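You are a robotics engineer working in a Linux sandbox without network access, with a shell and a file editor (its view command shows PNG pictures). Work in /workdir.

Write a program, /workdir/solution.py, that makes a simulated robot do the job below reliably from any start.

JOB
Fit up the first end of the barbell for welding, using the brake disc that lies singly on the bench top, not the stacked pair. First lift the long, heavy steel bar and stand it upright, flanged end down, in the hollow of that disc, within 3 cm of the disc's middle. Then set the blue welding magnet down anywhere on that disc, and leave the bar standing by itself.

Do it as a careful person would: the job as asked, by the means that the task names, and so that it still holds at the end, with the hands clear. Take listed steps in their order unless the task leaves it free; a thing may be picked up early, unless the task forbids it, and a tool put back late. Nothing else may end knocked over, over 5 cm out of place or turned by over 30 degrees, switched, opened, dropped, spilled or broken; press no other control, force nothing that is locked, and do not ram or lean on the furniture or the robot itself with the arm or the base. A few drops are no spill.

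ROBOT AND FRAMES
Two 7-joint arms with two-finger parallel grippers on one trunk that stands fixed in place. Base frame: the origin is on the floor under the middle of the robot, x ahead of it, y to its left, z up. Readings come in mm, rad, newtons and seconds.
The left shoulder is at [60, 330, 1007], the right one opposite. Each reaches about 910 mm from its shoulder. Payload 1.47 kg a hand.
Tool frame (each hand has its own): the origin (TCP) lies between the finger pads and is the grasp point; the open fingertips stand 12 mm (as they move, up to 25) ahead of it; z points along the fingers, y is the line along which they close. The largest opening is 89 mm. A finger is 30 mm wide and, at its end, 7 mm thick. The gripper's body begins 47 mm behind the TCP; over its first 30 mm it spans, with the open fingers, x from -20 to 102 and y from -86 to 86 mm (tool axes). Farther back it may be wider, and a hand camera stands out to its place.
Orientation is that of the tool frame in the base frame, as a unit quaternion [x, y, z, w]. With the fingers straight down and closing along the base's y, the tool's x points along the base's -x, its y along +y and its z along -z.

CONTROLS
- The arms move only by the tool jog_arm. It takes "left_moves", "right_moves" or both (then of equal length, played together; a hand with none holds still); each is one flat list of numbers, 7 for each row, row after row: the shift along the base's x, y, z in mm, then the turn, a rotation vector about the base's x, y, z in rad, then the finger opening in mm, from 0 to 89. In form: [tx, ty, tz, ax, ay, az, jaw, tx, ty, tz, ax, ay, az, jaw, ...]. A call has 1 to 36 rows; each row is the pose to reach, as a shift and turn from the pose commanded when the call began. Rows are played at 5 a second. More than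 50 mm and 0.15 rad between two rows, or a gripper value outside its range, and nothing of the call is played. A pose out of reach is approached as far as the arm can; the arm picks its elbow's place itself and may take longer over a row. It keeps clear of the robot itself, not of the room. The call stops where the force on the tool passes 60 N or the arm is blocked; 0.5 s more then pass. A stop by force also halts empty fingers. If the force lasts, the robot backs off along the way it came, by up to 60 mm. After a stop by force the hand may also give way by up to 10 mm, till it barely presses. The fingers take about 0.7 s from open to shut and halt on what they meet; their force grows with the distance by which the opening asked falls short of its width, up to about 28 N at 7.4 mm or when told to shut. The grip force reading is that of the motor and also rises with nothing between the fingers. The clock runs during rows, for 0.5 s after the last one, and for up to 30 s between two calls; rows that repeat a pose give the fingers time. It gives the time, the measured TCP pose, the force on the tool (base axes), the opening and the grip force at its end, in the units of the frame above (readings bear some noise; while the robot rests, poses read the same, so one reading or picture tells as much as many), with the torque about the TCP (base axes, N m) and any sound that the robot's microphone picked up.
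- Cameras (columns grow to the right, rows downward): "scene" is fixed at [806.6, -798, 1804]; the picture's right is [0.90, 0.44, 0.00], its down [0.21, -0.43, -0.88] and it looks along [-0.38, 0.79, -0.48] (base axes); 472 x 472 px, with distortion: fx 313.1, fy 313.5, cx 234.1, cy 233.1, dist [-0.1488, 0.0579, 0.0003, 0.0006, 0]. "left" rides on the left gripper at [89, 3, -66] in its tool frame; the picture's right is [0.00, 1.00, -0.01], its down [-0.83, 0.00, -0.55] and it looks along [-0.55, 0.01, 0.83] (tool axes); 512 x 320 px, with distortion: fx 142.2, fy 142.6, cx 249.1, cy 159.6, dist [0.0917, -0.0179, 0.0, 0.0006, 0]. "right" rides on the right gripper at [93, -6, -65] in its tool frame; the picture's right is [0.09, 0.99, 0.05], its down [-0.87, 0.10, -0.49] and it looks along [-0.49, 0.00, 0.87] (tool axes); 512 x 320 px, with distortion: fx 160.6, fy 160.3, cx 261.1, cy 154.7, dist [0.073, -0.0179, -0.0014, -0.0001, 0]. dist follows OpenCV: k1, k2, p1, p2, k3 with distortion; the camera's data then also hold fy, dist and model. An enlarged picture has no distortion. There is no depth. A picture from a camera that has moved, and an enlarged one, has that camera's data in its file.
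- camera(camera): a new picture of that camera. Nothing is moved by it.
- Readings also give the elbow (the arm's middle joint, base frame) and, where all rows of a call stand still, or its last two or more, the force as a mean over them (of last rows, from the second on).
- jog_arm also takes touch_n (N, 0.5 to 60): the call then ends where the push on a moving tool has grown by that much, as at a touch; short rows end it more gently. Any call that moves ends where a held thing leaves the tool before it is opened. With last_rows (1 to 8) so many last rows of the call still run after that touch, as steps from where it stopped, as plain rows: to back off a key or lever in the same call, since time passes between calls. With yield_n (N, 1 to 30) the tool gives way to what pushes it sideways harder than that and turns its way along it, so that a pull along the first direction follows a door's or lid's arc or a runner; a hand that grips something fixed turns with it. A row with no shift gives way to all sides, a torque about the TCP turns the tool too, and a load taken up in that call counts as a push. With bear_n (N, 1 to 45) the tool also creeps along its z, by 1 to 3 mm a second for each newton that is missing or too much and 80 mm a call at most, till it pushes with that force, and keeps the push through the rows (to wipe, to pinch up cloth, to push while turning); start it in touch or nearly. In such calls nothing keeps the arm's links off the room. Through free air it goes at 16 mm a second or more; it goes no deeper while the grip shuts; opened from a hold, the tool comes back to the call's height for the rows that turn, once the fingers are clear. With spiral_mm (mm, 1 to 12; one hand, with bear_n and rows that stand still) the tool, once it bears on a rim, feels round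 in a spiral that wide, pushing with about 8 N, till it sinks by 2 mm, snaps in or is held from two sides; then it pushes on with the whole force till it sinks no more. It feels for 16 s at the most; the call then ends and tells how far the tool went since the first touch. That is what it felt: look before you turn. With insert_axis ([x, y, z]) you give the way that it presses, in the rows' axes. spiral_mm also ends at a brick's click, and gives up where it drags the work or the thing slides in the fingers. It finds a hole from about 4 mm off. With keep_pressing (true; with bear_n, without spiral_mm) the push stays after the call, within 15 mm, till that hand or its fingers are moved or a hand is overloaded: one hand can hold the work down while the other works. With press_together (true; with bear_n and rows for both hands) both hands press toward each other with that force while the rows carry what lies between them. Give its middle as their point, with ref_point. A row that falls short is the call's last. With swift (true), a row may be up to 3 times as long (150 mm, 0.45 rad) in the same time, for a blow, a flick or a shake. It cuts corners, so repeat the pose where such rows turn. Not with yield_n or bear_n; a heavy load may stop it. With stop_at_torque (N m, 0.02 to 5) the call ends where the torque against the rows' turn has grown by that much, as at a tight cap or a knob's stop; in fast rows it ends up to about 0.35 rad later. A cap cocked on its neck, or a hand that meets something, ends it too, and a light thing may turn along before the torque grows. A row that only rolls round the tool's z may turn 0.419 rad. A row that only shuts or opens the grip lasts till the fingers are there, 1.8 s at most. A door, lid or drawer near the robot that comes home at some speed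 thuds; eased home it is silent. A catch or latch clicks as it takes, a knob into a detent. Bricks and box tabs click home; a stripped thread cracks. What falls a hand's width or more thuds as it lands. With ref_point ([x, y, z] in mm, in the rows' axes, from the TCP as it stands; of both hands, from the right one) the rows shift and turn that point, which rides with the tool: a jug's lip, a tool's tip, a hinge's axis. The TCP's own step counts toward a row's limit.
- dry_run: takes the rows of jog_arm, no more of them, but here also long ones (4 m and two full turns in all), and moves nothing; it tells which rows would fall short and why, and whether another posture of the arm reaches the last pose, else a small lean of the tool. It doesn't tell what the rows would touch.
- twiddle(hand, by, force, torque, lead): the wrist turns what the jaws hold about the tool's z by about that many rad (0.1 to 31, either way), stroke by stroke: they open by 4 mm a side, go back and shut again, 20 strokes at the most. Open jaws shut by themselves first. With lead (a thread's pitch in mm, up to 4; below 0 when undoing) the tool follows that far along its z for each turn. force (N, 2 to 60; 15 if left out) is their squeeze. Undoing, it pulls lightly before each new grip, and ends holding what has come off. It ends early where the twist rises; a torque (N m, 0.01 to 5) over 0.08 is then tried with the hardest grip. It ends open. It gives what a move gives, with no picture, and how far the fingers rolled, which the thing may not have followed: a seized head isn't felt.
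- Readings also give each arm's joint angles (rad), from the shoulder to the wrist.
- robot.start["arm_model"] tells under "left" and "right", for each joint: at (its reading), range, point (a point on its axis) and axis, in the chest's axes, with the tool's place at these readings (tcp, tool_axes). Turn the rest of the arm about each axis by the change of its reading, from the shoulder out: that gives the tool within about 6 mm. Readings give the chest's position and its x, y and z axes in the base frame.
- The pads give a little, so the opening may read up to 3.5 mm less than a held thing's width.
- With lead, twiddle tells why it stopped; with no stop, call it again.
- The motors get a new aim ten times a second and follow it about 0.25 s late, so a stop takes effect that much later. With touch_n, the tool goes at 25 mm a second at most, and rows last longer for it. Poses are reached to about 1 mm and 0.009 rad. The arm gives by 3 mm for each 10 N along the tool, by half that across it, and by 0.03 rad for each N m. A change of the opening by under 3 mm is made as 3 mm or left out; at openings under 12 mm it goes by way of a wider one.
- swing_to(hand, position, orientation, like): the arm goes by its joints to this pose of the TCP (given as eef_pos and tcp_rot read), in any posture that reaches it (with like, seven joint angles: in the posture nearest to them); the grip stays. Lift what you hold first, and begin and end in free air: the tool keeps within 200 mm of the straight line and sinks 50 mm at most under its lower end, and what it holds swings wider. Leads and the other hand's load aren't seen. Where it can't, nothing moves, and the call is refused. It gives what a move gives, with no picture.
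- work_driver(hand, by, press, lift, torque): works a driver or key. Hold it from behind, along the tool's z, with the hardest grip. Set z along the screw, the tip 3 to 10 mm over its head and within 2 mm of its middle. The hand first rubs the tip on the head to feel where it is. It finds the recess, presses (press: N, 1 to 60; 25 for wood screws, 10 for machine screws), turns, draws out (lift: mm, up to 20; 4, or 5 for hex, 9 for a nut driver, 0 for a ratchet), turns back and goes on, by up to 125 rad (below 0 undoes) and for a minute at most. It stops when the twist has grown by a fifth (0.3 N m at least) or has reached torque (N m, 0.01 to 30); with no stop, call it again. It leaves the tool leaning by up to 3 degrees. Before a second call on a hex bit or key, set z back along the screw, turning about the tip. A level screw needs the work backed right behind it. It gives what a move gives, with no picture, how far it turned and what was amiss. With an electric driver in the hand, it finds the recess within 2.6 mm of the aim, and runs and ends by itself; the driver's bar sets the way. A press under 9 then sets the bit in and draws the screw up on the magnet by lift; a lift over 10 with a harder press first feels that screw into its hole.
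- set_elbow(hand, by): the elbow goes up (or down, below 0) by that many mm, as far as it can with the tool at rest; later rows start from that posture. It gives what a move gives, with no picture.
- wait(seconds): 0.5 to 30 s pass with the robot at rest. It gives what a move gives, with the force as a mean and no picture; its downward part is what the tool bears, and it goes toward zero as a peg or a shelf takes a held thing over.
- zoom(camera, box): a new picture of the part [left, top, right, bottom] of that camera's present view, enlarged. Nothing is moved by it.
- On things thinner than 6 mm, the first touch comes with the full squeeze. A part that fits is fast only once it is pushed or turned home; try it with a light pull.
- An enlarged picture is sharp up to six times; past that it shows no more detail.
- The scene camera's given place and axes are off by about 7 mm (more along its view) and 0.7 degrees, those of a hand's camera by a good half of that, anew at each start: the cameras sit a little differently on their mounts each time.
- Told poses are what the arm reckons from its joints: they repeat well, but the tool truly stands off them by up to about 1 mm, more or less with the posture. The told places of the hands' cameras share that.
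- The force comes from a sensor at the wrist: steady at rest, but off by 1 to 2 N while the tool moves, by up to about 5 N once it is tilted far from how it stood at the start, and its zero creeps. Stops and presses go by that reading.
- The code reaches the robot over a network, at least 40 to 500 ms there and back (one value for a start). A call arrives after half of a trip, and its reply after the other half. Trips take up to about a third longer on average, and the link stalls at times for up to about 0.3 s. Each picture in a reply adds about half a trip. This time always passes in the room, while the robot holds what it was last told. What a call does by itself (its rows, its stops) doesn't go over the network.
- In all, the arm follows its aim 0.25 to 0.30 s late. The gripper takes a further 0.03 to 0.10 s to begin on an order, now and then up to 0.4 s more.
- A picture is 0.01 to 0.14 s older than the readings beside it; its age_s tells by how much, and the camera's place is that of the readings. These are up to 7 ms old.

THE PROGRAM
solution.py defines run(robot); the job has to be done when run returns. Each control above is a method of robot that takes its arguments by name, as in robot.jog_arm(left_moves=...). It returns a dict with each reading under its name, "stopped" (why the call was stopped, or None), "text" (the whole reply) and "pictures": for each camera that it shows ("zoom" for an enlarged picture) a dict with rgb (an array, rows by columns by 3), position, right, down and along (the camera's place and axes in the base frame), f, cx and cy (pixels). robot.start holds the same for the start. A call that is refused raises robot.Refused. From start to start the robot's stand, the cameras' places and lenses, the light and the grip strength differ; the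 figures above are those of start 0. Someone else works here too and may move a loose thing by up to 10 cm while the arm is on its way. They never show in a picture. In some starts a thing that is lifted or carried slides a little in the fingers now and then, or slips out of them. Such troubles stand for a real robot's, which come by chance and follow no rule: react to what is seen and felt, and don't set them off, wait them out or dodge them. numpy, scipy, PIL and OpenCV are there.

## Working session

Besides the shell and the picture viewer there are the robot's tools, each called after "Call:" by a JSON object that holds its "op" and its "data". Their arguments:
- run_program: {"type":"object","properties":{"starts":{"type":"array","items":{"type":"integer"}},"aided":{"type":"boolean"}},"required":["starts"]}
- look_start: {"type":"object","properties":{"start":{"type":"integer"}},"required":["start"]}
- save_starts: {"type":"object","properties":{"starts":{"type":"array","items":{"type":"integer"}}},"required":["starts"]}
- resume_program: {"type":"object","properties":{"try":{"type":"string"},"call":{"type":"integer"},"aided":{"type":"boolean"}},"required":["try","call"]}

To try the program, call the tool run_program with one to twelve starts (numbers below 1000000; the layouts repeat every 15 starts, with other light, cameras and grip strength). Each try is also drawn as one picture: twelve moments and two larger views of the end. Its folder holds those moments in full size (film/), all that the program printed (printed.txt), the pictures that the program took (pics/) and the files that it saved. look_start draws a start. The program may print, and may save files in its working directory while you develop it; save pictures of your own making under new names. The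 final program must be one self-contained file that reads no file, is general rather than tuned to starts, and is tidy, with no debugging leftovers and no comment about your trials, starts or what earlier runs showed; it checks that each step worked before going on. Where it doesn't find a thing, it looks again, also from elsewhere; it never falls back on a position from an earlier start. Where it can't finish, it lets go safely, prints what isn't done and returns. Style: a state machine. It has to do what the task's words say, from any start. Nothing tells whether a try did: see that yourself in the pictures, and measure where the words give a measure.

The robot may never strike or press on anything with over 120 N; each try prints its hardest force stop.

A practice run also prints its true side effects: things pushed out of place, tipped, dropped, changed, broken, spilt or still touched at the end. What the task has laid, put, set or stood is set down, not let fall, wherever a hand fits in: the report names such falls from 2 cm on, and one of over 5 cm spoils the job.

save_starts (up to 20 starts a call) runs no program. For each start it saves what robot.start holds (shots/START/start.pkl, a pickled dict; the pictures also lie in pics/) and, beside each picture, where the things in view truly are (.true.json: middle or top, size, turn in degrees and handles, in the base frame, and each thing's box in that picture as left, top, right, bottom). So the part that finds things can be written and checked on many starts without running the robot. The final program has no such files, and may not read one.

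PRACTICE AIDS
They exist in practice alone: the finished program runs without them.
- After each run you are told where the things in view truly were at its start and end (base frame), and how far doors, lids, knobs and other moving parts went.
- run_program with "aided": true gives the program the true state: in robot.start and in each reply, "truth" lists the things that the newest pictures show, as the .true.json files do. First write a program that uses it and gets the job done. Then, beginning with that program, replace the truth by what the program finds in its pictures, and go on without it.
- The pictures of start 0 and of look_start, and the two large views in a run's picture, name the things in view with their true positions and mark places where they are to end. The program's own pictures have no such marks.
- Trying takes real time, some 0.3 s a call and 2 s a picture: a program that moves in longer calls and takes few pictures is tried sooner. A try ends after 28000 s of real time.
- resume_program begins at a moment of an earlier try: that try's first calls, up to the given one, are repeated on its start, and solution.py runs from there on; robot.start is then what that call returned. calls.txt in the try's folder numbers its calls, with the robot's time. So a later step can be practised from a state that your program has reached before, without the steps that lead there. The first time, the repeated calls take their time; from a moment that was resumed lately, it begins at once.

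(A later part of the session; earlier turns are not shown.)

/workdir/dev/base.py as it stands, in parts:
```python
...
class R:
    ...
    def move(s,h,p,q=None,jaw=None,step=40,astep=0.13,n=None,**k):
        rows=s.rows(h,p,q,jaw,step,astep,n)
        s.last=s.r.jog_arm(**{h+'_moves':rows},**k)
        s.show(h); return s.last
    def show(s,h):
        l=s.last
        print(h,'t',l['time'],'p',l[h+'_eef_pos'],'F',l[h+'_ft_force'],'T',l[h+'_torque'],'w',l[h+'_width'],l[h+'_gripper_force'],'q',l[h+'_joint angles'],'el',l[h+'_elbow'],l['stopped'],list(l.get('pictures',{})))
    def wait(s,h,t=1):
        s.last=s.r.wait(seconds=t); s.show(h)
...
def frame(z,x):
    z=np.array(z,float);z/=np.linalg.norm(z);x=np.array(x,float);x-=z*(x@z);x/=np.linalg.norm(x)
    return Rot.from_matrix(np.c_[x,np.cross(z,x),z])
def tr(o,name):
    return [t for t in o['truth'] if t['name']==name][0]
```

View /workdir/runs/005_start0/film.png

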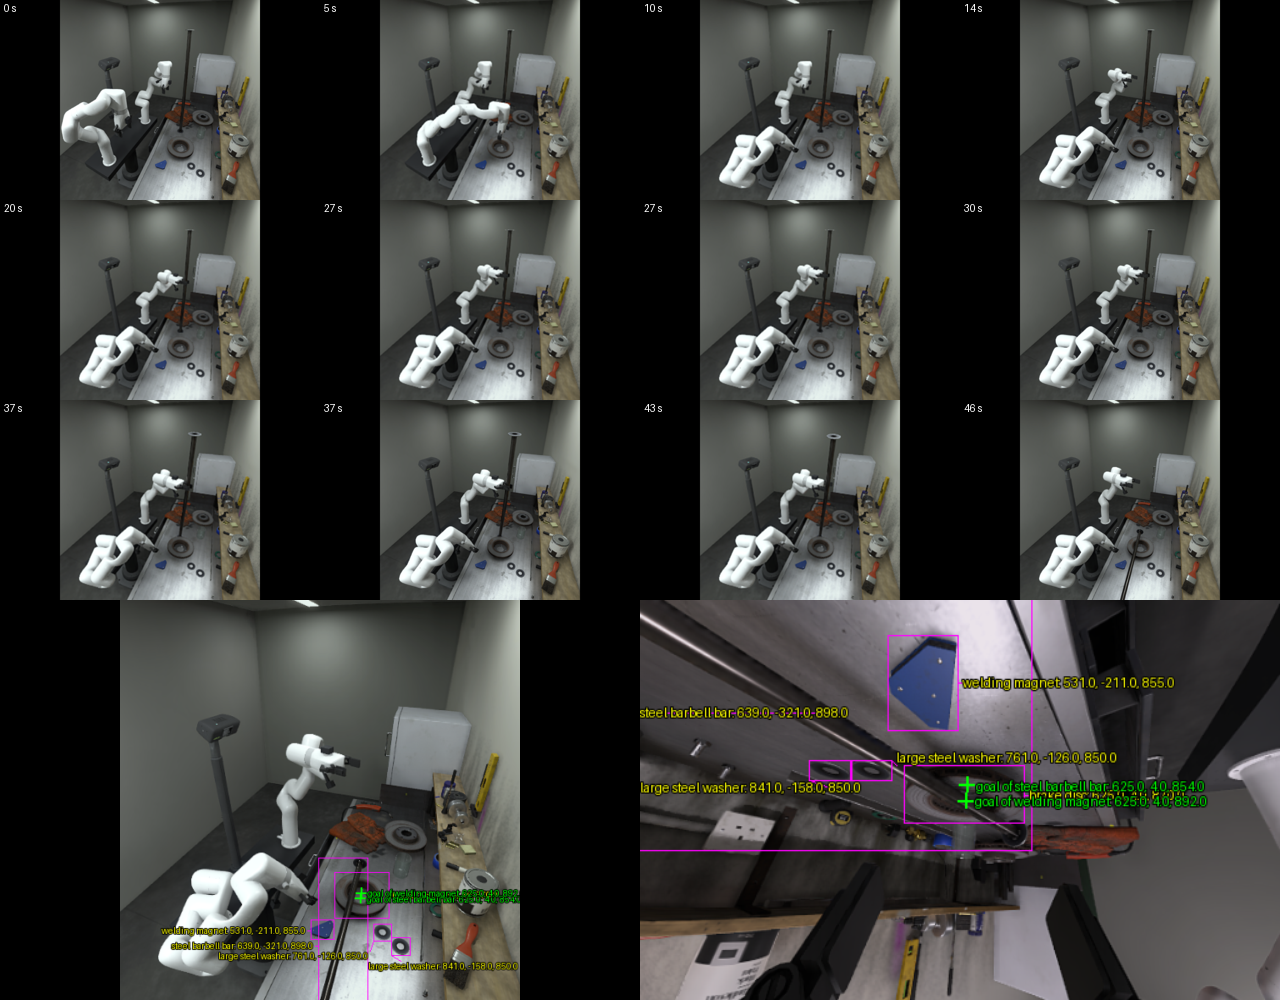

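```bash
cd /workdir && cat > dev/mont.py <<'E'
import sys
from PIL import Image
def mont(files,out,cols=3,scale=1):
    ims=[Image.open(f) if isinstance(f,str) else Image.fromarray(f) for f in files]
    ims=[i.resize((int(i.width*scale),int(i.height*scale)),Image.LANCZOS) for i in ims]
    w=max(i.width for i in ims);h=max(i.height for i in ims)
    W=Image.new('RGB',(w*cols,h*((len(ims)+cols-1)//cols)))
    for k,i in enumerate(ims): W.paste(i,(w*(k%cols),h*(k//cols)))
    W.save(out)
if __name__=='__main__': mont(sys.argv[3:],'/workdir/dev/a.png',int(sys.argv[1]),float(sys.argv[2]))
E
cd runs/005_start0/pics; python3 /workdir/dev/mont.py 3 1 002_right.png 003_zoom.png 006_right.png 007_zoom.png 013_left.png 016_left.png
cd /workdir; cat >> dev/base.py <<'E'
def _show(s,h):
    l=s.last
    b=[t for t in l.get('truth',[]) if t['name']=='steel barbell bar']
    b=b and (b[0]['centre'],b[0]['foot_top_z'][0],b[0]['yaw'],b[0]['tilt'])
    print(h[0],l['time'],'p',l[h+'_eef_pos'],'F',l[h+'_ft_force'],'T',l[h+'_torque'],'w',l[h+'_width'],l[h+'_gripper_force'],b,(l['stopped'] or '')[:90])
R.show=_show
E
cat > dev/e2.py <<'E'
def run(robot):
    r=R(robot)
    bar=np.array(tr(robot.start,'steel barbell bar')['centre'])
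    d=bar-[60,330,0]; d[2]=0; d/=np.linalg.norm(d)
    g=bar+[0,0,70]
    q=frame(d,[0,0,-1])
    r.move('left',g-d*120,q)
    r.move('left',g,q,step=20)
    r.wait('left')
    r.move('left',g,jaw=0,n=5)
    r.wait('left')
    for dz in [1,2,3,5,8,12,16,22,30]:
        r.move('left',g+[0,0,dz],step=1)
        r.wait('left',1)
    r.wait('left',3)
    r.wait('left',3)
E
cat dev/base.py dev/e2.py > solution.py
```

```text
(no output)
```

View /workdir/dev/a.png

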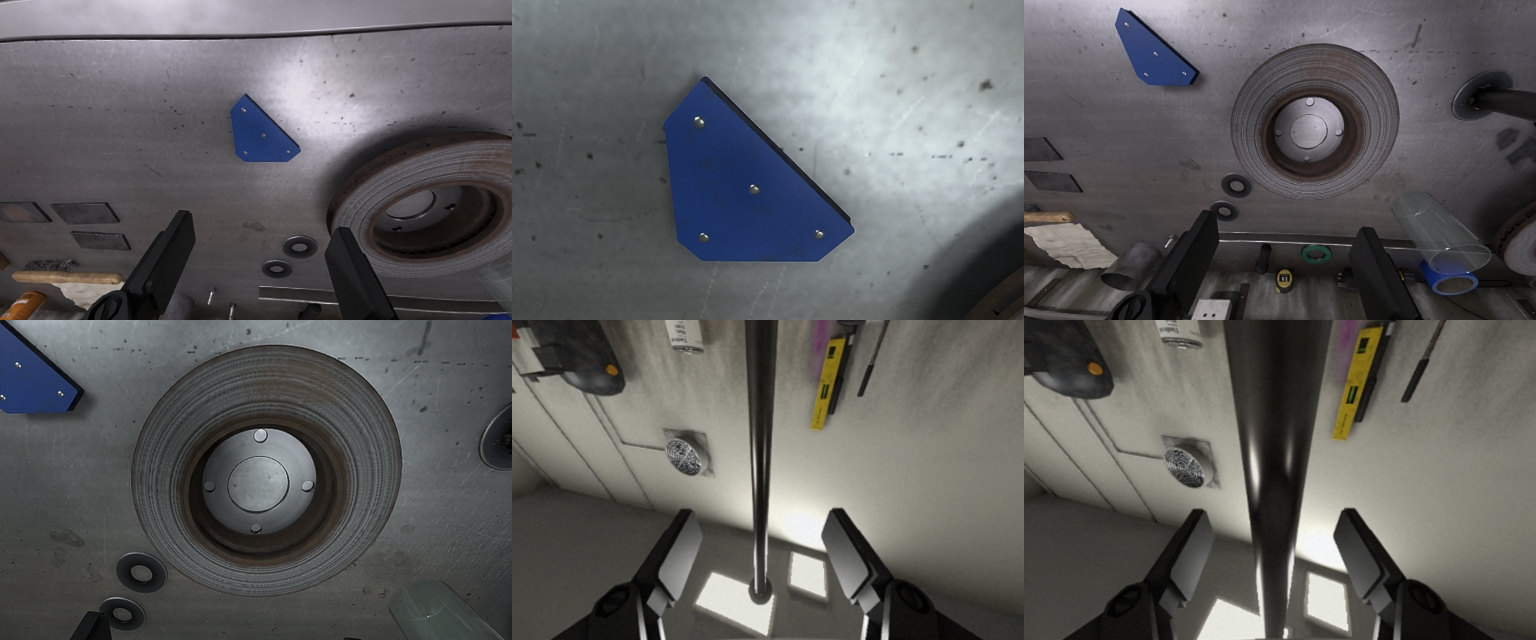

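Call:
{"op": "run_program", "data": {"starts": [0,14,12], "aided": true}}

```text
start 0: the program ran to its end; ended at 49 s after 25 calls; force stops 0; side effects: bar is still touched; bar does not stay where it was left; picture: runs/006_start0/film.png
truly, at the start (base frame, mm): steel barbell bar middle [550.0, 232.0, 1329.0], turned -84.0 degrees; rusty disc hub top [625.0, 3.0, 854.0], turned -96.0 degrees; welding magnet middle [531.0, -211.0, 855.0], turned -84.0 degrees; brake disc middle [625.0, 3.0, 870.0], turned -84.0 degrees; welding gauntlet middle [456.0, 399.0, 861.0]
truly, at the end (base frame, mm): steel barbell bar middle [550.0, 232.0, 1358.0], turned -84.0 degrees; rusty disc hub top [625.0, 3.0, 854.0], turned -96.0 degrees; welding magnet middle [531.0, -211.0, 855.0], turned -84.0 degrees; brake disc middle [625.0, 3.0, 870.0], turned -84.0 degrees
51.0, 232.0, 1329.0], 848.0, -84.0, 0) 
l 13.8 p [550.5, 232.0, 1398.7] F [-5.0, -3.2, -7.7] T [0.0, 0.33, 0.61] w 27.5 28.0 ([551.0, 232.0, 1329.0], 848.0, -84.0, 0) 
l 15.1 p [550.9, 231.6, 1398.8] F [-4.6, -2.8, -12.3] T [0.01, 0.3, 0.52] w 27.5 28.3 ([551.0, 232.0, 1329.0], 848.0, -84.0, 0) 
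l 16.8 p [551.3, 231.9, 1398.8] F [-4.8, -2.8, -12.6] T [0.05, 0.37, 0.53] w 27.5 27.9 ([551.0, 232.0, 1329.0], 848.0, -84.0, 0) 
l 18.3 p [551.2, 232.2, 1399.4] F [-4.2, -3.1, -16.6] T [0.06, 0.26, 0.58] w 27.2 27.8 ([551.0, 233.0, 1329.0], 849.0, -84.0, 0) 
l 19.9 p [551.1, 232.3, 1399.6] F [-4.2, -2.9, -16.9] T [0.01, 0.15, 0.55] w 27.2 28.0 ([551.0, 233.0, 1330.0], 849.0, -84.0, 0) 
l 21.7 p [550.3, 231.5, 1404.1] F [-4.6, -2.7, -17.2] T [0.03, 0.17, 0.54] w 27.5 28.1 ([550.0, 232.0, 1334.0], 853.0, -84.0, 0) 
l 23.3 p [549.9, 231.5, 1404.3] F [-4.7, -3.1, -17.0] T [0.09, 0.32, 0.58] w 27.5 27.7 ([550.0, 232.0, 1334.0], 853.0, -84.0, 0) 
l 24.7 p [550.3, 231.4, 1405.9] F [-4.3, -3.1, -17.3] T [0.03, 0.24, 0.56] w 27.2 28.3 ([550.0, 232.0, 1336.0], 855.0, -84.0, 0) 
l 26.3 p [550.1, 232.5, 1406.6] F [-4.4, -3.0, -17.0] T [0.09, 0.3, 0.58] w 27.2 27.7 ([550.0, 233.0, 1336.0], 855.0, -84.0, 0) 
l 28.0 p [550.0, 231.4, 1410.6] F [-4.3, -3.3, -16.5] T [0.03, 0.27, 0.62] w 27.2 28.2 ([550.0, 232.0, 1340.0], 860.0, -84.0, 0) 
l 29.7 p [550.1, 231.7, 1410.7] F [-4.3, -3.2, -17.0] T [0.03, 0.2, 0.61] w 27.2 27.7 ([550.0, 232.0, 1340.0], 860.0, -84.0, 0) 
l 32.8 p [547.1, 232.2, 1421.7] F [-4.1, -3.2, -16.8] T [0.04, 0.18, 0.59] w 27.2 27.9 ([547.0, 232.0, 1351.0], 870.0, -84.0, 0) 
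l 34.5 p [547.0, 232.0, 1421.7] F [-5.0, -3.1, -16.8] T [0.03, 0.22, 0.59] w 27.2 27.9 ([547.0, 232.0, 1351.0], 870.0, -84.0, 0) 
l 36.0 p [550.4, 231.8, 1420.9] F [-4.2, -3.1, -16.8] T [0.03, 0.2, 0.59] w 27.2 27.6 ([550.0, 232.0, 1350.0], 869.0, -84.0, 0) 
l 37.7 p [550.3, 231.9, 1421.0] F [-4.3, -3.2, -16.8] T [0.02, 0.17, 0.6] w 27.2 28.0 ([550.0, 232.0, 1350.0], 869.0, -84.0, 0) 
l 40.2 p [549.6, 232.0, 1428.2] F [-4.4, -2.7, -17.1] T [0.06, 0.25, 0.54] w 27.2 28.0 ([550.0, 233.0, 1357.0], 876.0, -84.0, 0) 
l 41.9 p [550.5, 232.2, 1428.3] F [-4.3, -2.6, -17.1] T [0.06, 0.3, 0.53] w 27.2 27.9 ([550.0, 233.0, 1357.0], 876.0, -84.0, 1) 
l 45.5 p [549.9, 231.9, 1429.1] F [-4.7, -3.2, -17.0] T [0.05, 0.2, 0.6] w 27.5 28.2 ([550.0, 232.0, 1358.0], 877.0, -84.0, 0) 
l 49.2 p [550.2, 232.1, 1428.6] F [-4.4, -2.9, -17.3] T [0.02, 0.19, 0.57] w 27.2 27.6 ([550.0, 233.0, 1357.0], 876.0, -84.0, 1)

start 14: the program ran to its end; ended at 47 s after 25 calls; force stops 0; side effects: bar is still touched; picture: runs/006_start14/film.png
truly, at the start (base frame, mm): steel barbell bar middle [250.0, 739.0, 1566.0], turned -39.0 degrees; rusty disc hub top [495.0, 615.0, 1006.0], turned -51.0 degrees; welding magnet middle [593.0, 366.0, 1006.0], turned -39.0 degrees; brake disc middle [495.0, 615.0, 1024.0], turned -39.0 degrees
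truly, at the end (base frame, mm): steel barbell bar middle [250.0, 741.0, 1567.0], turned -35.0 degrees; rusty disc hub top [495.0, 615.0, 1006.0], turned -51.0 degrees; welding magnet middle [593.0, 366.0, 1006.0], turned -39.0 degrees; brake disc middle [495.0, 615.0, 1024.0], turned -39.0 degrees
99.0, -39.0, 0) 
l 14.2 p [250.2, 738.9, 1635.7] F [0.8, -1.2, -17.9] T [0.45, -0.34, 0.11] w 31.3 23.4 ([250.0, 738.0, 1567.0], 999.0, -39.0, 0) 
l 15.4 p [250.2, 739.9, 1637.5] F [1.2, -1.2, -23.2] T [0.51, -0.33, 0.18] w 31.3 23.7 ([250.0, 739.0, 1569.0], 1001.0, -39.0, 0) 
l 17.0 p [250.0, 739.7, 1637.7] F [1.0, -1.2, -23.0] T [0.62, -0.36, 0.16] w 31.3 24.3 ([250.0, 739.0, 1569.0], 1002.0, -39.0, 0) 
l 18.0 p [250.6, 738.0, 1639.9] F [1.3, -1.8, -22.9] T [0.59, -0.41, 0.18] w 31.3 24.0 ([250.0, 737.0, 1571.0], 1004.0, -39.0, 0) 
l 19.6 p [249.9, 738.8, 1639.5] F [0.9, -1.3, -22.8] T [0.5, -0.27, 0.15] w 31.3 24.1 ([250.0, 738.0, 1570.0], 1003.0, -38.0, 0) 
l 20.5 p [250.9, 738.1, 1641.2] F [1.6, -2.0, -22.9] T [0.66, -0.44, 0.23] w 31.3 23.9 ([251.0, 738.0, 1572.0], 1005.0, -38.0, 0) 
l 22.1 p [250.2, 739.2, 1640.9] F [1.1, -1.3, -22.9] T [0.48, -0.29, 0.16] w 31.3 23.8 ([250.0, 738.0, 1571.0], 1004.0, -38.0, 0) 
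l 23.5 p [250.0, 738.7, 1643.9] F [1.2, -1.3, -22.7] T [0.48, -0.28, 0.15] w 31.3 23.4 ([250.0, 738.0, 1575.0], 1007.0, -38.0, 0) 
l 25.1 p [249.9, 738.7, 1643.9] F [0.8, -1.7, -22.6] T [0.54, -0.32, 0.15] w 31.3 23.4 ([250.0, 738.0, 1575.0], 1008.0, -38.0, 0) 
l 26.6 p [250.7, 738.6, 1647.9] F [1.1, -1.3, -23.1] T [0.61, -0.33, 0.14] w 31.3 23.8 ([251.0, 738.0, 1578.0], 1011.0, -38.0, 0) 
l 28.2 p [250.4, 738.9, 1647.8] F [1.0, -1.3, -22.7] T [0.55, -0.3, 0.12] w 31.3 23.7 ([251.0, 739.0, 1578.0], 1011.0, -38.0, 0) 
l 29.9 p [249.6, 739.7, 1652.0] F [1.3, -1.7, -24.2] T [0.63, -0.32, 0.15] w 31.3 23.7 ([250.0, 739.0, 1582.0], 1015.0, -38.0, 0) 
l 31.5 p [250.0, 738.3, 1655.0] F [1.1, -1.6, -22.7] T [0.52, -0.37, 0.18] w 31.3 23.6 ([250.0, 738.0, 1585.0], 1018.0, -37.0, 0) 
l 33.7 p [250.0, 738.6, 1658.0] F [0.9, -1.1, -22.6] T [0.47, -0.29, 0.12] w 31.3 23.9 ([250.0, 738.0, 1588.0], 1021.0, -37.0, 0) 
l 35.2 p [250.3, 738.0, 1657.4] F [1.1, -1.1, -22.5] T [0.51, -0.34, 0.14] w 31.3 23.3 ([250.0, 737.0, 1587.0], 1020.0, -37.0, 0) 
l 38.4 p [248.9, 741.3, 1665.6] F [0.8, -1.1, -22.9] T [0.51, -0.3, 0.12] w 31.3 24.1 ([249.0, 741.0, 1567.0], 999.0, -35.0, 0) 
l 40.0 p [249.5, 739.5, 1666.4] F [1.3, -1.7, -23.3] T [0.64, -0.5, 0.17] w 31.3 24.0 ([250.0, 739.0, 1568.0], 1000.0, -35.0, 0) 
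l 43.5 p [249.5, 739.9, 1666.4] F [1.1, -1.4, -22.8] T [0.69, -0.52, 0.12] w 31.3 23.7 ([250.0, 740.0, 1567.0], 1000.0, -35.0, 0) 
l 47.1 p [249.3, 740.3, 1666.4] F [1.4, -1.2, -22.7] T [0.66, -0.52, 0.18] w 31.3 24.8 ([250.0, 741.0, 1567.0], 1000.0, -35.0, 0)

start 12: the program ran to its end; ended at 46 s after 25 calls; force stops 0; side effects: bar is still touched; picture: runs/006_start12/film.png
truly, at the start (base frame, mm): steel barbell bar middle [585.0, 540.0, 1516.0], turned -84.0 degrees; rusty disc hub top [669.0, 276.0, 972.0], turned -96.0 degrees; welding magnet middle [560.0, 30.0, 972.0], turned -84.0 degrees; brake disc middle [669.0, 276.0, 989.0], turned -84.0 degrees
truly, at the end (base frame, mm): steel barbell bar middle [573.0, 534.0, 1518.0], turned -81.0 degrees; rusty disc hub top [669.0, 276.0, 972.0], turned -96.0 degrees; welding magnet middle [560.0, 30.0, 972.0], turned -84.0 degrees; brake disc middle [669.0, 276.0, 989.0], turned -84.0 degrees; lid middle [711.0, 610.0, 1225.0], turned -131.0 degrees
28.3 ([585.0, 540.0, 1516.0], 965.0, -84.0, 0) 
l 12.9 p [585.3, 540.2, 1586.2] F [0.0, -0.1, 0.0] T [-0.11, 0.07, 0.01] w 31.6 27.9 ([585.0, 539.0, 1516.0], 965.0, -84.0, 0) 
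l 13.9 p [585.3, 540.2, 1586.2] F [0.2, -1.1, -7.5] T [-0.02, -0.06, 0.08] w 31.6 28.7 ([585.0, 540.0, 1516.0], 965.0, -84.0, 0) 
l 15.4 p [585.1, 540.3, 1586.3] F [0.2, -0.8, -10.9] T [0.01, -0.11, 0.08] w 31.6 27.4 ([585.0, 540.0, 1516.0], 965.0, -84.0, 0) 
l 16.6 p [586.5, 541.7, 1587.1] F [-0.3, 0.4, -19.0] T [0.0, -0.09, 0.0] w 31.6 28.1 ([585.0, 541.0, 1517.0], 965.0, -84.0, 0) 
l 18.1 p [586.1, 541.8, 1587.1] F [-0.9, -0.1, -16.9] T [0.02, 0.73, 0.07] w 31.6 28.2 ([584.0, 541.0, 1517.0], 965.0, -84.0, 1) 
l 20.1 p [585.3, 540.6, 1594.5] F [0.6, 0.2, -17.6] T [0.11, -0.77, 0.07] w 31.6 28.0 ([585.0, 540.0, 1524.0], 972.0, -84.0, 1) 
l 21.7 p [584.8, 536.7, 1593.2] F [-0.9, -1.1, -19.5] T [0.05, 0.5, 0.04] w 31.6 28.2 ([583.0, 536.0, 1523.0], 970.0, -84.0, 1) 
l 23.3 p [585.4, 542.6, 1594.2] F [-0.2, 0.1, -19.3] T [0.33, 0.72, -0.02] w 31.6 28.0 ([584.0, 542.0, 1524.0], 972.0, -84.0, 0) 
l 24.9 p [585.7, 542.9, 1594.7] F [0.0, -0.8, -19.2] T [-0.03, -0.93, 0.07] w 31.6 27.7 ([586.0, 542.0, 1524.0], 972.0, -84.0, 1) 
l 26.7 p [584.9, 538.0, 1599.2] F [0.1, -1.4, -19.9] T [-0.18, -0.85, 0.17] w 31.6 27.8 ([580.0, 535.0, 1524.0], 970.0, -83.0, 3) 
l 28.3 p [583.9, 537.0, 1598.0] F [-1.0, -1.7, -19.8] T [0.24, 0.54, 0.09] w 31.6 28.0 ([579.0, 535.0, 1522.0], 969.0, -83.0, 3) 
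l 30.6 p [584.3, 540.3, 1607.2] F [-0.2, 0.3, -0.4] T [0.11, 0.4, -0.03] w 31.6 28.0 ([576.0, 538.0, 1518.0], 964.0, -82.0, 3) 
l 32.2 p [583.8, 540.7, 1607.2] F [0.0, 0.2, 1.7] T [0.21, -0.16, 0.01] w 31.6 27.8 ([576.0, 538.0, 1518.0], 964.0, -82.0, 3) 
l 33.1 p [585.4, 540.1, 1607.2] F [-0.9, 0.0, 0.0] T [0.14, 0.36, -0.03] w 31.6 28.1 ([577.0, 538.0, 1518.0], 964.0, -82.0, 3) 
l 34.7 p [585.4, 540.2, 1607.2] F [-0.1, 0.1, -0.5] T [0.21, -0.01, 0.01] w 31.6 27.7 ([577.0, 538.0, 1518.0], 964.0, -82.0, 3) 
l 37.5 p [584.1, 539.1, 1618.1] F [1.8, 0.2, 2.2] T [0.17, -0.32, 0.19] w 31.6 27.3 ([573.0, 534.0, 1518.0], 964.0, -81.0, 3) 
l 39.0 p [583.6, 538.6, 1618.1] F [-0.5, -0.5, 2.8] T [0.01, -0.06, 0.07] w 31.6 27.8 ([573.0, 534.0, 1518.0], 964.0, -81.0, 3) 
l 42.6 p [583.6, 538.6, 1618.1] F [-0.2, -0.4, 2.9] T [0.01, -0.07, 0.08] w 31.2 27.4 ([573.0, 534.0, 1518.0], 964.0, -81.0, 3) 
l 46.1 p [583.6, 538.6, 1618.1] F [-0.3, -0.4, 2.9] T [0.02, -0.07, 0.07] w 31.2 27.7 ([573.0, 534.0, 1518.0], 964.0, -81.0, 3)
```

```bash
cd /workdir && cat > dev/kin.py <<'E'
import numpy as np, pickle
from scipy.spatial.transform import Rotation as Rot
np.set_printoptions(precision=2,suppress=True,linewidth=160)
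def rod(a,t):
    K=np.array([[0,-a[2],a[1]],[a[2],0,-a[0]],[-a[1],a[0],0]])
    return np.eye(3)+np.sin(t)*K+(1-np.cos(t))*K@K
class Arm:
    def __init__(s,start,h):
        m=start['arm_model'][h]; c=np.array(start['chest position'])
        s.at=np.array(m['at']); s.rng=np.array(m['range']); s.pt=np.array(m['point'])+c
        s.ax=np.array(m['axis']); s.ax/=np.linalg.norm(s.ax,axis=1)[:,None]
        s.tcp=np.array(m['tcp'])+c; s.R=Rot.from_matrix(np.array(m['tool_axes']).T).as_matrix()
    def fk(s,q):
        R=np.eye(3);t=np.zeros(3);P=[];A=[]
        for i in range(7):
            p=R@s.pt[i]+t; a=R@s.ax[i]; P.append(p);A.append(a)
            Q=rod(a,q[i]-s.at[i]); R=Q@R; t=Q@(t-p)+p
        return R@s.tcp+t,R@s.R,np.array(P),np.array(A)
    def ik(s,p,Rm,q,it=100,m=0.03):
        q=np.array(q,float)
        for _ in range(it):
            t,R,P,A=s.fk(q)
            e=np.r_[(p-t)/300,Rot.from_matrix(Rm@R.T).as_rotvec()]
            if np.linalg.norm(e)<1e-3: return q,True
            J=np.r_[np.cross(A,t-P).T/300,A.T]
            d=J.T@np.linalg.solve(J@J.T+0.003*np.eye(6),e)
            d*=min(1,0.3/abs(d).max())
            q=np.clip(q+d,s.rng[:,0]+m,s.rng[:,1]-m)
        return q,False
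if __name__=='__main__':
    st=pickle.load(open('/workdir/shots/0/start.pkl','rb'))
    a=Arm(st,'right')
    from scipy.optimize import minimize
    # farthest horizontal reach with tool y horizontal, for given pitch and height
    for pitch in [0,20,-20,35]:
      o=[]
      for z in [1050,1100,1200,1300,1400,1500,1600]:
        def f(q):
            t,R,_,_=a.fk(q)
            return -np.hypot(t[0]-60,t[1]+330)+0.2*(t[2]-z)**2+2e4*(R[2,1]**2+(R[2,2]-np.sin(np.radians(pitch)))**2)
        best=min((minimize(f,np.random.uniform(*a.rng.T),bounds=a.rng) for _ in range(4)),key=lambda r:r.fun)
        o.append((z,int(-best.fun)))
      print(pitch,o)
    L=Arm(st,'left')
    print(L.fk([1.864, -1.077, -0.654, 1.873, -1.866, 1.03, -2.236]))
E
python3 dev/kin.py; cat runs/006_start0/calls.txt | head -30 | cut -c1-200
```

```text
0 [(1050, 906), (1100, 902), (1200, 886), (1300, 858), (1400, 813), (1500, 744), (1600, 641)]
20 [(1050, 906), (1100, 902), (1200, 886), (1300, 858), (1400, 817), (1500, 762), (1600, 686)]
-20 [(1050, 823), (1100, 898), (1200, 873), (1300, 830), (1400, 765), (1500, 667), (1600, 502)]
35 [(1050, 893), (1100, 894), (1200, 884), (1300, 858), (1400, 818), (1500, 762), (1600, 687)]
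(array([ 549.11,  231.17, 1460.01]), array([[-0.  ,  0.19,  0.98],
       [ 0.  ,  0.98, -0.19],
       [-1.  ,  0.  , -0.  ]]), array([[  60.2 ,  329.9 , 1007.1 ],
       [  60.2 ,  329.9 , 1007.1 ],
       [ 134.72,  576.94, 1146.01],
       [ 159.59,  548.78, 1182.67],
       [ 318.33,  337.61, 1414.07],
       [ 318.33,  337.61, 1414.07],
       [ 402.13,  260.08, 1460.52]]), array([[ 0.  ,  0.  , -1.  ],
       [ 0.96, -0.29,  0.  ],
       [-0.25, -0.84, -0.47],
       [ 0.84,  0.05, -0.54],
       [-0.38,  0.76, -0.53],
       [ 0.12,  0.6 ,  0.79],
       [-0.98,  0.19,  0.  ]]))
1 3.4 s jog_arm
2 5.3 s jog_arm
3 7.0 s wait
4 9.3 s jog_arm
5 11.0 s wait
6 12.1 s jog_arm
7 13.8 s wait
8 15.1 s jog_arm
9 16.8 s wait
10 18.3 s jog_arm
11 19.9 s wait
12 21.7 s jog_arm
13 23.3 s wait
14 24.7 s jog_arm
15 26.3 s wait
16 28.0 s jog_arm
17 29.7 s wait
18 32.8 s jog_arm
19 34.5 s wait
20 36.0 s jog_arm
21 37.7 s wait
22 40.2 s jog_arm
23 41.9 s wait
24 45.5 s wait
25 49.2 s wait
```

```bash
cd /workdir && cat > dev/e3.py <<'E'
def ease(r,h,d,n,hold=0,**k):
    rows=[]
    for i in list(range(1,n+1))+[n]*hold:
        s=0.5-0.5*np.cos(np.pi*i/n)
        rows+=[float(v) for v in [*(np.array(d)*s),0,0,0,r.jaw[h]]]
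    r.last=r.r.jog_arm(**{h+'_moves':rows},**k); r.show(h)
def run(robot):
    r=R(robot)
    bar=np.array(tr(robot.start,'steel barbell bar')['centre'])
    d=bar-[60,330,0]; d[2]=0; d/=np.linalg.norm(d)
    g=bar+[0,0,70]
    q=frame(d,[0,0,-1])
    r.move('left',g-d*120,q)
    r.move('left',g,q,step=20)
    r.move('left',g,jaw=0,n=5)
    ease(r,'left',[0,0,20],10)
    ease(r,'left',[0,0,20],10)
    ease(r,'left',[0,0,20],10)
    ease(r,'left',[0,0,20],10)
    ease(r,'left',[0,0,20],10)
    r.wait('left',3)
    r.wait('left',3)
E
cat dev/base.py dev/e3.py > solution.py
```

```text
(no output)
```

Call:
{"op": "run_program", "data": {"starts": [0,29,7,44], "aided": true}}

```text
start 0: the program ran to its end; ended at 30 s after 10 calls; force stops 0; side effects: bar is still touched; bar does not stay where it was left; picture: runs/007_start0/film.png
truly, at the start (base frame, mm): steel barbell bar middle [550.0, 232.0, 1329.0], turned -84.0 degrees; rusty disc hub top [625.0, 3.0, 854.0], turned -96.0 degrees; welding magnet middle [531.0, -211.0, 855.0], turned -84.0 degrees; brake disc middle [625.0, 3.0, 870.0], turned -84.0 degrees; welding gauntlet middle [456.0, 399.0, 861.0]
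truly, at the end (base frame, mm): steel barbell bar middle [546.0, 233.0, 1394.0], turned -84.0 degrees; rusty disc hub top [625.0, 3.0, 854.0], turned -96.0 degrees; welding magnet middle [531.0, -211.0, 855.0], turned -84.0 degrees; brake disc middle [625.0, 3.0, 870.0], turned -84.0 degrees
l 3.3 p [431.8, 255.0, 1399.5] F [-4.6, -2.8, 1.8] T [0.06, 0.26, 0.52] w 88.8 0.1 ([550.0, 232.0, 1329.0], 848.0, -84.0, 0) 
l 5.4 p [551.2, 232.1, 1398.5] F [-4.0, -3.1, 1.9] T [0.06, 0.28, 0.58] w 88.8 0.0 ([550.0, 232.0, 1329.0], 848.0, -84.0, 0) 
l 8.4 p [549.5, 232.0, 1398.4] F [-3.7, -3.4, 1.4] T [0.04, 0.3, 0.54] w 27.5 28.2 ([549.0, 232.0, 1329.0], 848.0, -84.0, 0) 
l 11.1 p [550.6, 231.8, 1415.0] F [-4.6, -2.7, -12.4] T [0.14, 0.13, 0.58] w 27.5 27.8 ([551.0, 232.0, 1329.0], 848.0, -83.0, 1) 
l 13.8 p [551.5, 232.6, 1433.4] F [-4.6, -2.5, -14.0] T [0.07, 0.19, 0.51] w 27.2 27.7 ([548.0, 234.0, 1329.0], 848.0, -84.0, 0) 
l 17.4 p [549.3, 231.9, 1458.8] F [-4.1, -3.0, -17.2] T [0.0, 0.09, 0.54] w 27.2 27.5 ([546.0, 233.0, 1354.0], 873.0, -84.0, 0) 
l 20.1 p [549.3, 232.2, 1478.9] F [-4.1, -2.7, -17.1] T [0.0, 0.16, 0.54] w 27.2 28.0 ([546.0, 233.0, 1374.0], 893.0, -84.0, 1) 
l 22.8 p [548.9, 232.3, 1499.4] F [-4.7, -3.1, -16.9] T [0.01, 0.11, 0.57] w 27.2 27.6 ([546.0, 233.0, 1394.0], 913.0, -84.0, 0) 
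l 26.5 p [549.4, 233.2, 1498.4] F [-4.2, -2.5, -17.3] T [0.08, 0.24, 0.52] w 27.2 27.9 ([546.0, 234.0, 1393.0], 912.0, -84.0, 0) 
l 30.1 p [549.1, 232.6, 1499.1] F [-4.2, -3.2, -17.2] T [-0.02, 0.06, 0.59] w 27.2 28.1 ([546.0, 234.0, 1394.0], 913.0, -84.0, 0)

start 29: the program ran to its end; ended at 29 s after 10 calls; force stops 0; side effects: bar is still touched; picture: runs/007_start29/film.png
truly, at the start (base frame, mm): steel barbell bar middle [250.0, 739.0, 1566.0], turned -39.0 degrees; rusty disc hub top [495.0, 615.0, 1006.0], turned -51.0 degrees; welding magnet middle [593.0, 366.0, 1006.0], turned -39.0 degrees; brake disc middle [495.0, 615.0, 1024.0], turned -39.0 degrees
truly, at the end (base frame, mm): steel barbell bar middle [247.0, 737.0, 1631.0], turned -38.0 degrees; rusty disc hub top [495.0, 615.0, 1006.0], turned -51.0 degrees; welding magnet middle [593.0, 366.0, 1006.0], turned -39.0 degrees; brake disc middle [495.0, 615.0, 1024.0], turned -39.0 degrees
l 4.4 p [200.6, 629.6, 1636.2] F [-0.5, -0.3, 0.3] T [-0.06, 0.02, -0.01] w 88.7 0.0 ([250.0, 739.0, 1566.0], 999.0, -39.0, 0) 
l 6.5 p [249.8, 739.2, 1636.4] F [-0.6, -0.1, 0.4] T [-0.08, 0.03, -0.04] w 88.7 0.2 ([250.0, 739.0, 1566.0], 999.0, -39.0, 0) 
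l 9.5 p [249.4, 739.2, 1635.5] F [-1.5, -0.2, 0.6] T [-0.12, 0.03, 0.02] w 31.3 27.5 ([251.0, 739.0, 1566.0], 999.0, -39.0, 0) 
l 13.0 p [248.9, 738.9, 1656.2] F [-0.2, 0.5, -18.2] T [0.15, -0.62, -0.02] w 31.3 28.0 ([252.0, 739.0, 1586.0], 1018.0, -39.0, 1) 
l 16.1 p [250.1, 736.6, 1675.0] F [-0.3, -1.3, -17.7] T [-0.68, 0.77, -0.11] w 31.3 28.2 ([251.0, 735.0, 1605.0], 1037.0, -39.0, 1) 
l 18.9 p [249.5, 740.1, 1698.0] F [-0.2, 0.4, -18.2] T [0.18, -0.59, 0.0] w 31.3 27.4 ([252.0, 740.0, 1628.0], 1060.0, -38.0, 1) 
l 20.3 p [246.8, 736.8, 1699.6] F [-0.9, -0.9, -18.5] T [-0.17, 0.13, -0.05] w 31.3 27.8 ([248.0, 736.0, 1630.0], 1062.0, -38.0, 1) 
l 21.5 p [245.9, 737.7, 1699.6] F [-0.4, -0.3, -18.8] T [-0.29, -0.03, -0.01] w 31.3 28.3 ([248.0, 737.0, 1630.0], 1063.0, -38.0, 1) 
l 25.1 p [246.0, 737.5, 1701.1] F [-0.6, -0.4, -18.7] T [-0.07, 0.04, -0.01] w 31.3 27.8 ([247.0, 737.0, 1631.0], 1064.0, -38.0, 1) 
l 28.7 p [246.0, 737.5, 1701.1] F [-0.6, -0.3, -18.6] T [-0.08, 0.04, -0.03] w 31.3 27.2 ([247.0, 737.0, 1631.0], 1064.0, -38.0, 1)

start 7: the program ran to its end; ended at 30 s after 10 calls; force stops 0; side effects: bar is still touched; picture: runs/007_start7/film.png
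truly, at the start (base frame, mm): steel barbell bar middle [487.0, 297.0, 1215.0], turned -89.0 degrees; rusty disc hub top [540.0, 62.0, 780.0], turned -101.0 degrees; welding magnet middle [427.0, -143.0, 781.0], turned -89.0 degrees; brake disc middle [540.0, 62.0, 794.0], turned -89.0 degrees
truly, at the end (base frame, mm): steel barbell bar middle [487.0, 295.0, 1312.0], turned -84.0 degrees; rusty disc hub top [540.0, 62.0, 780.0], turned -101.0 degrees; welding magnet middle [427.0, -143.0, 781.0], turned -89.0 degrees; brake disc middle [540.0, 62.0, 794.0], turned -89.0 degrees
l 3.3 p [367.8, 306.0, 1284.4] F [-0.1, 0.7, 0.2] T [0.15, 0.05, -0.12] w 88.8 0.1 ([487.0, 297.0, 1215.0], 775.0, -89.0, 0) 
l 5.3 p [486.9, 296.9, 1285.4] F [-0.3, 0.5, 0.0] T [0.14, 0.02, -0.1] w 88.8 0.1 ([487.0, 297.0, 1215.0], 775.0, -89.0, 0) 
l 7.4 p [486.7, 297.4, 1285.3] F [-0.5, 1.8, 0.0] T [0.21, 0.09, -0.1] w 27.2 25.1 ([487.0, 297.0, 1215.0], 775.0, -89.0, 0) 
l 10.2 p [487.5, 298.6, 1300.5] F [-0.1, 0.2, -18.9] T [0.08, 0.25, -0.07] w 27.2 25.4 ([488.0, 298.0, 1230.0], 789.0, -88.0, 0) 
l 13.6 p [487.1, 297.9, 1323.7] F [-0.8, 0.3, -19.4] T [0.17, 0.33, -0.05] w 27.2 24.8 ([487.0, 297.0, 1253.0], 812.0, -87.0, 0) 
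l 16.3 p [486.8, 297.4, 1344.9] F [0.4, 1.0, -18.5] T [0.22, -0.19, -0.16] w 27.2 24.9 ([488.0, 297.0, 1274.0], 833.0, -87.0, 1) 
l 19.7 p [485.9, 297.2, 1366.1] F [-0.1, 0.8, -18.7] T [0.28, -0.14, -0.12] w 27.2 24.7 ([488.0, 297.0, 1295.0], 854.0, -85.0, 1) 
l 22.4 p [486.8, 296.8, 1386.1] F [0.5, 0.9, -18.2] T [0.17, -0.54, -0.1] w 27.2 25.0 ([488.0, 297.0, 1315.0], 874.0, -85.0, 1) 
l 26.0 p [486.1, 296.7, 1386.7] F [-0.6, 0.5, -18.6] T [0.28, -0.18, -0.07] w 27.2 25.4 ([488.0, 297.0, 1315.0], 873.0, -84.0, 2) 
l 29.8 p [486.5, 295.9, 1384.6] F [-0.4, -0.2, -19.9] T [-0.15, 0.43, -0.08] w 27.2 25.3 ([488.0, 295.0, 1312.0], 872.0, -84.0, 0)

start 44: the program ran to its end; ended at 29 s after 10 calls; force stops 0; side effects: bar is still touched; picture: runs/007_start44/film.png
truly, at the start (base frame, mm): steel barbell bar middle [250.0, 739.0, 1566.0], turned -39.0 degrees; rusty disc hub top [495.0, 615.0, 1006.0], turned -51.0 degrees; welding magnet middle [593.0, 366.0, 1006.0], turned -39.0 degrees; brake disc middle [495.0, 615.0, 1024.0], turned -39.0 degrees
truly, at the end (base frame, mm): steel barbell bar middle [247.0, 741.0, 1629.0], turned -39.0 degrees; rusty disc hub top [495.0, 615.0, 1006.0], turned -51.0 degrees; welding magnet middle [593.0, 366.0, 1006.0], turned -39.0 degrees; brake disc middle [495.0, 615.0, 1024.0], turned -39.0 degrees
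l 3.8 p [198.5, 630.0, 1635.6] F [-0.2, 0.2, 0.7] T [-0.09, 0.04, -0.02] w 88.7 0.1 ([250.0, 739.0, 1566.0], 999.0, -39.0, 0) 
l 6.0 p [251.0, 738.9, 1636.7] F [0.1, 0.3, 0.6] T [-0.07, 0.03, 0.0] w 88.7 0.1 ([250.0, 739.0, 1566.0], 999.0, -39.0, 0) 
l 8.4 p [250.4, 739.8, 1636.1] F [-0.7, 0.5, 1.1] T [-0.41, 0.35, -0.11] w 31.3 27.7 ([250.0, 739.0, 1566.0], 999.0, -39.0, 0) 
l 12.0 p [248.4, 744.4, 1655.2] F [-0.6, 2.4, -18.5] T [-0.02, -0.17, -0.18] w 31.3 28.3 ([250.0, 744.0, 1585.0], 1017.0, -38.0, 1) 
l 15.4 p [249.9, 741.4, 1675.2] F [-0.6, -0.1, -19.1] T [0.33, -0.15, 0.0] w 31.3 27.8 ([248.0, 740.0, 1605.0], 1037.0, -39.0, 1) 
l 18.4 p [249.7, 740.8, 1695.0] F [0.1, 0.1, -18.8] T [0.02, 0.43, 0.01] w 31.3 28.0 ([249.0, 739.0, 1624.0], 1056.0, -39.0, 1) 
l 20.0 p [248.8, 740.3, 1699.5] F [0.8, 0.7, -17.8] T [0.01, 0.0, 0.02] w 31.3 28.0 ([249.0, 740.0, 1629.0], 1062.0, -39.0, 0) 
l 21.3 p [247.6, 740.8, 1700.9] F [0.4, 0.3, -18.2] T [-0.02, 0.07, 0.04] w 31.3 28.0 ([248.0, 740.0, 1630.0], 1063.0, -39.0, 0) 
l 25.1 p [247.4, 741.0, 1700.4] F [-0.2, 0.4, -18.5] T [-0.03, 0.01, -0.05] w 31.3 27.2 ([247.0, 741.0, 1629.0], 1062.0, -39.0, 0) 
l 28.8 p [247.4, 741.0, 1700.3] F [-0.1, 0.4, -18.5] T [-0.04, 0.02, -0.04] w 31.3 27.4 ([247.0, 741.0, 1629.0], 1062.0, -39.0, 0)
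```

```bash
cd /workdir && cat > dev/e4.py <<'E'
import numpy as np, pickle
from scipy.spatial.transform import Rotation as Rot
np.set_printoptions(precision=2,suppress=True,linewidth=200)
UP=np.array([0,0,1.])
LOG=open('log.txt','w')
def log(*a): print(*a,file=LOG,flush=True)
def heading(a): return np.array([np.cos(a),np.sin(a),0])
def azim(v): return np.arctan2(v[1],v[0])
def aim(az,pitch=0.):
    "camera on top/far side; pitch down"
    z=heading(az)*np.cos(pitch)-UP*np.sin(pitch); x=heading(az)*np.sin(pitch)+UP*np.cos(pitch)
    return Rot.from_matrix(np.c_[x,np.cross(z,x),z])
class Rig:
    def __init__(s,robot):
        s.r=robot; s.last=robot.start; s.T={}; s.n=0; s.note(robot.start)
        s.cmd={h:s.pose(h) for h in('left','right')}; s.jaw={'left':89,'right':89}
        s.sh={h:np.array(robot.start['arm_model'][h]['point'][0])+robot.start['chest position'] for h in s.cmd}
    def note(s,o):
        for t in o.get('truth',[]):
            if t['name']=='brake disc' and 'rusty disc hub' in s.T and np.hypot(*(np.array(t['centre'])-s.T['rusty disc hub']['top'])[:2])>120: continue
            s.T[t['name']]=t
    def pose(s,h): return np.array(s.last[h+'_eef_pos']),Rot.from_quat(s.last[h+'_tcp_rot'])
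    def show(s,hs,tag=''):
        l=s.last; s.note(l); b=s.T['steel barbell bar']
        extra=[x for x in l['text'].split('\n') if not x.startswith(('left_','right_','time','chest','left joints','right joints'))]
        log(tag,l['time'],'bar',b['centre'],b['foot_top_z'][0],b['tilt'],'mag',s.T['welding magnet']['centre'],s.T['welding magnet']['yaw'],'hub',s.T['rusty disc hub']['top'],extra)
        for h in hs:
            p,q=s.pose(h)
            log('   ',h[0],p,'e',p-s.cmd[h][0],'F',l[h+'_ft_force'],'T',l[h+'_torque'],'w',l[h+'_width'],'q',np.array(l[h+'_joint angles']),'el',np.array(l[h+'_elbow']).astype(int))
    def move(s,goals,step=40,astep=0.13,n=None,hold=0,tag='',**k):
        D={h:(np.array(g[0])-s.cmd[h][0],np.zeros(3) if g[1] is None else (g[1]*s.cmd[h][1].inv()).as_rotvec()) for h,g in goals.items()}
        n=n or int(max(1,*[np.ceil(max(np.linalg.norm(d)/step,np.linalg.norm(a)/astep)) for d,a in D.values()]))
        n=min(n,36-hold)
        rows={h+'_moves':[float(v) for i in list(range(1,n+1))+[n]*hold for v in [*(d*i/n),*(a*i/n),s.jaw[h]]] for h,(d,a) in D.items()}
        s.last=s.r.jog_arm(**rows,**k)
        for h,(d,a) in D.items():
            s.cmd[h]=(s.cmd[h][0]+d,Rot.from_rotvec(a)*s.cmd[h][1])
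        s.show(goals,tag)
        for h in D:
            if s.last['stopped'] or np.linalg.norm(s.pose(h)[0]-s.cmd[h][0])>10: s.cmd[h]=(s.pose(h)[0],s.pose(h)[1] if np.linalg.norm(D[h][1])>0.01 else s.cmd[h][1])
    def shift(s,hs,d,**k): s.move({h:(s.cmd[h][0]+d,None) for h in hs},**k)
    def grip(s,hs,w,n=1):
        for h in hs: s.jaw[h]=w
        s.shift(hs,np.zeros(3),n=n,tag=f'grip{w}')
    def wait(s,hs,t=1): s.last=s.r.wait(seconds=t); s.show(hs,'wait')
    def pic(s,c,name,box=None):
        o=s.r.camera(camera=c) if box is None else s.r.zoom(camera=c,box=[int(b) for b in box])
        p=o['pictures'][c if box is None else 'zoom']; s.note(o); s.n+=1
        pickle.dump(dict(pic=p,cam=c,T=dict(s.T),last={k:v for k,v in s.last.items() if k!='pictures'}),open(f'p{s.n:02d}_{name}_{c}.pkl','wb'))
        return p
def run(robot):
    r=Rig(robot); B=['left','right']
    bar=lambda:np.array(r.T['steel barbell bar']['centre'])*[1,1,0]
    hub=lambda:np.array(r.T['rusty disc hub']['top'])*[1,1,0]
    zb=r.T['steel barbell bar']['foot_top_z'][0]
    az={'left':azim((bar()+hub())/2-r.sh['left']),'right':azim(bar()-r.sh['right'])}
    dist=np.linalg.norm((bar()-r.sh['right'])[:2])
    zl=min(zb+450,1007+np.sqrt(880**2-dist**2)-80,1330); z={'right':zl,'left':max(zl+230,1430)}
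    log(az,z)
    # retract, fingers down
    r.move({h:(r.sh[h]*[1,1,0]+heading(azim(r.cmd[h][0]-r.sh[h]))*200+UP*1350,None) for h in B},tag='retract')
    for h in B: r.pic(h,'retract')
    r.move({h:(r.sh[h]*[1,1,0]+heading(0)*200+UP*1350,aim(np.pi/2,np.pi/2)) for h in B},tag='yaw90')
    for h in B: r.pic(h,'yaw90')
    a=azim(hub()-r.sh['right'])
    r.move({'left':(bar()-heading(az['left'])*160+UP*z['left'],aim(az['left'])),'right':(hub()-heading(a)*60+UP*(zb+280),aim(a,1.0))},tag='look')
    for h in B: r.pic(h,'look')
    r.move({'right':(bar()-heading(az['right'])*160+UP*z['right'],aim(az['right']))},tag='standoff')
    r.pic('right','standoff')
    r.move({h:(bar()-heading(az[h])*70+UP*z[h],None) for h in B},tag='pre')
    for h in B: r.pic(h,'pre')
    r.move({h:(bar()+UP*z[h],None) for h in B},step=15,tag='in')
    for h in B: r.pic(h,'in')
    r.wait(B)
    r.grip(B,40); r.grip(B,0); r.wait(B)
    r.shift(B,UP*20,step=4,tag='lift');r.wait(B)
    r.shift(B,UP*55,step=8,tag='lift');r.wait(B)
    for h in B+['scene']: r.pic(h,'lifted')
    d=hub()-bar()
    for i in range(3): r.shift(B,d/3,step=8,tag='carry',hold=3)
    for h in B+['scene']: r.pic(h,'over')
    r.shift(B,hub()-bar(),step=5,tag='corr')
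    r.shift(B,-UP*50,step=5,tag='down',touch_n=6); r.wait(B)
    r.shift(B,-UP*30,step=1,tag='down',touch_n=5); r.wait(B)
    r.grip(B,38); r.wait(B,2)
    r.grip(B,89); r.wait(B,1)
    for h in B: r.pic(h,'open')
    r.move({h:(r.cmd[h][0]-heading(az[h])*110,None) for h in B},step=15,tag='out')
    for h in B+['scene']: r.pic(h,'out')
    r.move({'left':(r.sh['left']*[1,1,0]+[250,0,1500],aim(0,0.3))},tag='park')
    H=['right']
    def mag():
        m=r.T['welding magnet']; return np.array(m['centre'])*[1,1,0]+heading(np.radians(m['yaw']+45))*13,np.radians(m['yaw']+135)
    m,ma=mag()
    r.move({'right':(m+UP*(zb+300),aim(ma,np.pi/2))},tag='abovemag'); r.pic('right','mag300')
    m,ma=mag()
    r.move({'right':(m+UP*(zb+110),aim(ma,np.pi/2))},tag='abovemag'); r.pic('right','mag110')
    m,ma=mag()
    r.move({'right':(m+UP*(zb+55),aim(ma,np.pi/2))},tag='abovemag'); r.pic('right','mag55')
    r.move({'right':(m+UP*(zb+5),None)},step=2,touch_n=4,tag='touch'); r.pic('right','mag0')
    r.shift(H,UP*9,tag='up')
    r.grip(H,0); r.wait(H); r.pic('right','held')
    zg=r.cmd['right'][0][2]
    r.shift(H,UP*5,step=1,tag='lift'); r.wait(H)
    r.shift(H,UP*70,step=10,tag='lift'); r.wait(H); r.pic('right','heldup')
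    R=r.T['brake disc']['size'][0]/2
    pa=azim(r.sh['right']-hub())%(2*np.pi)-0.5
    r.move({'right':(r.cmd['right'][0],aim(pa,np.pi/2))},tag='turn')
    r.move({'right':(hub()+heading(pa)*R*0.8+UP*(zg+75),None)},step=15,tag='carry'); r.pic('right','magover'); r.pic('scene','magover')
    r.shift(H,-UP*45,step=2,touch_n=3,tag='down'); r.wait(H)
    r.grip(H,89)
    r.shift(H,UP*30,step=10); r.shift(H,UP*100+heading(pa)*80,step=20); r.pic('right','end')
E
cp dev/e4.py solution.py
```

```text
(no output)
```

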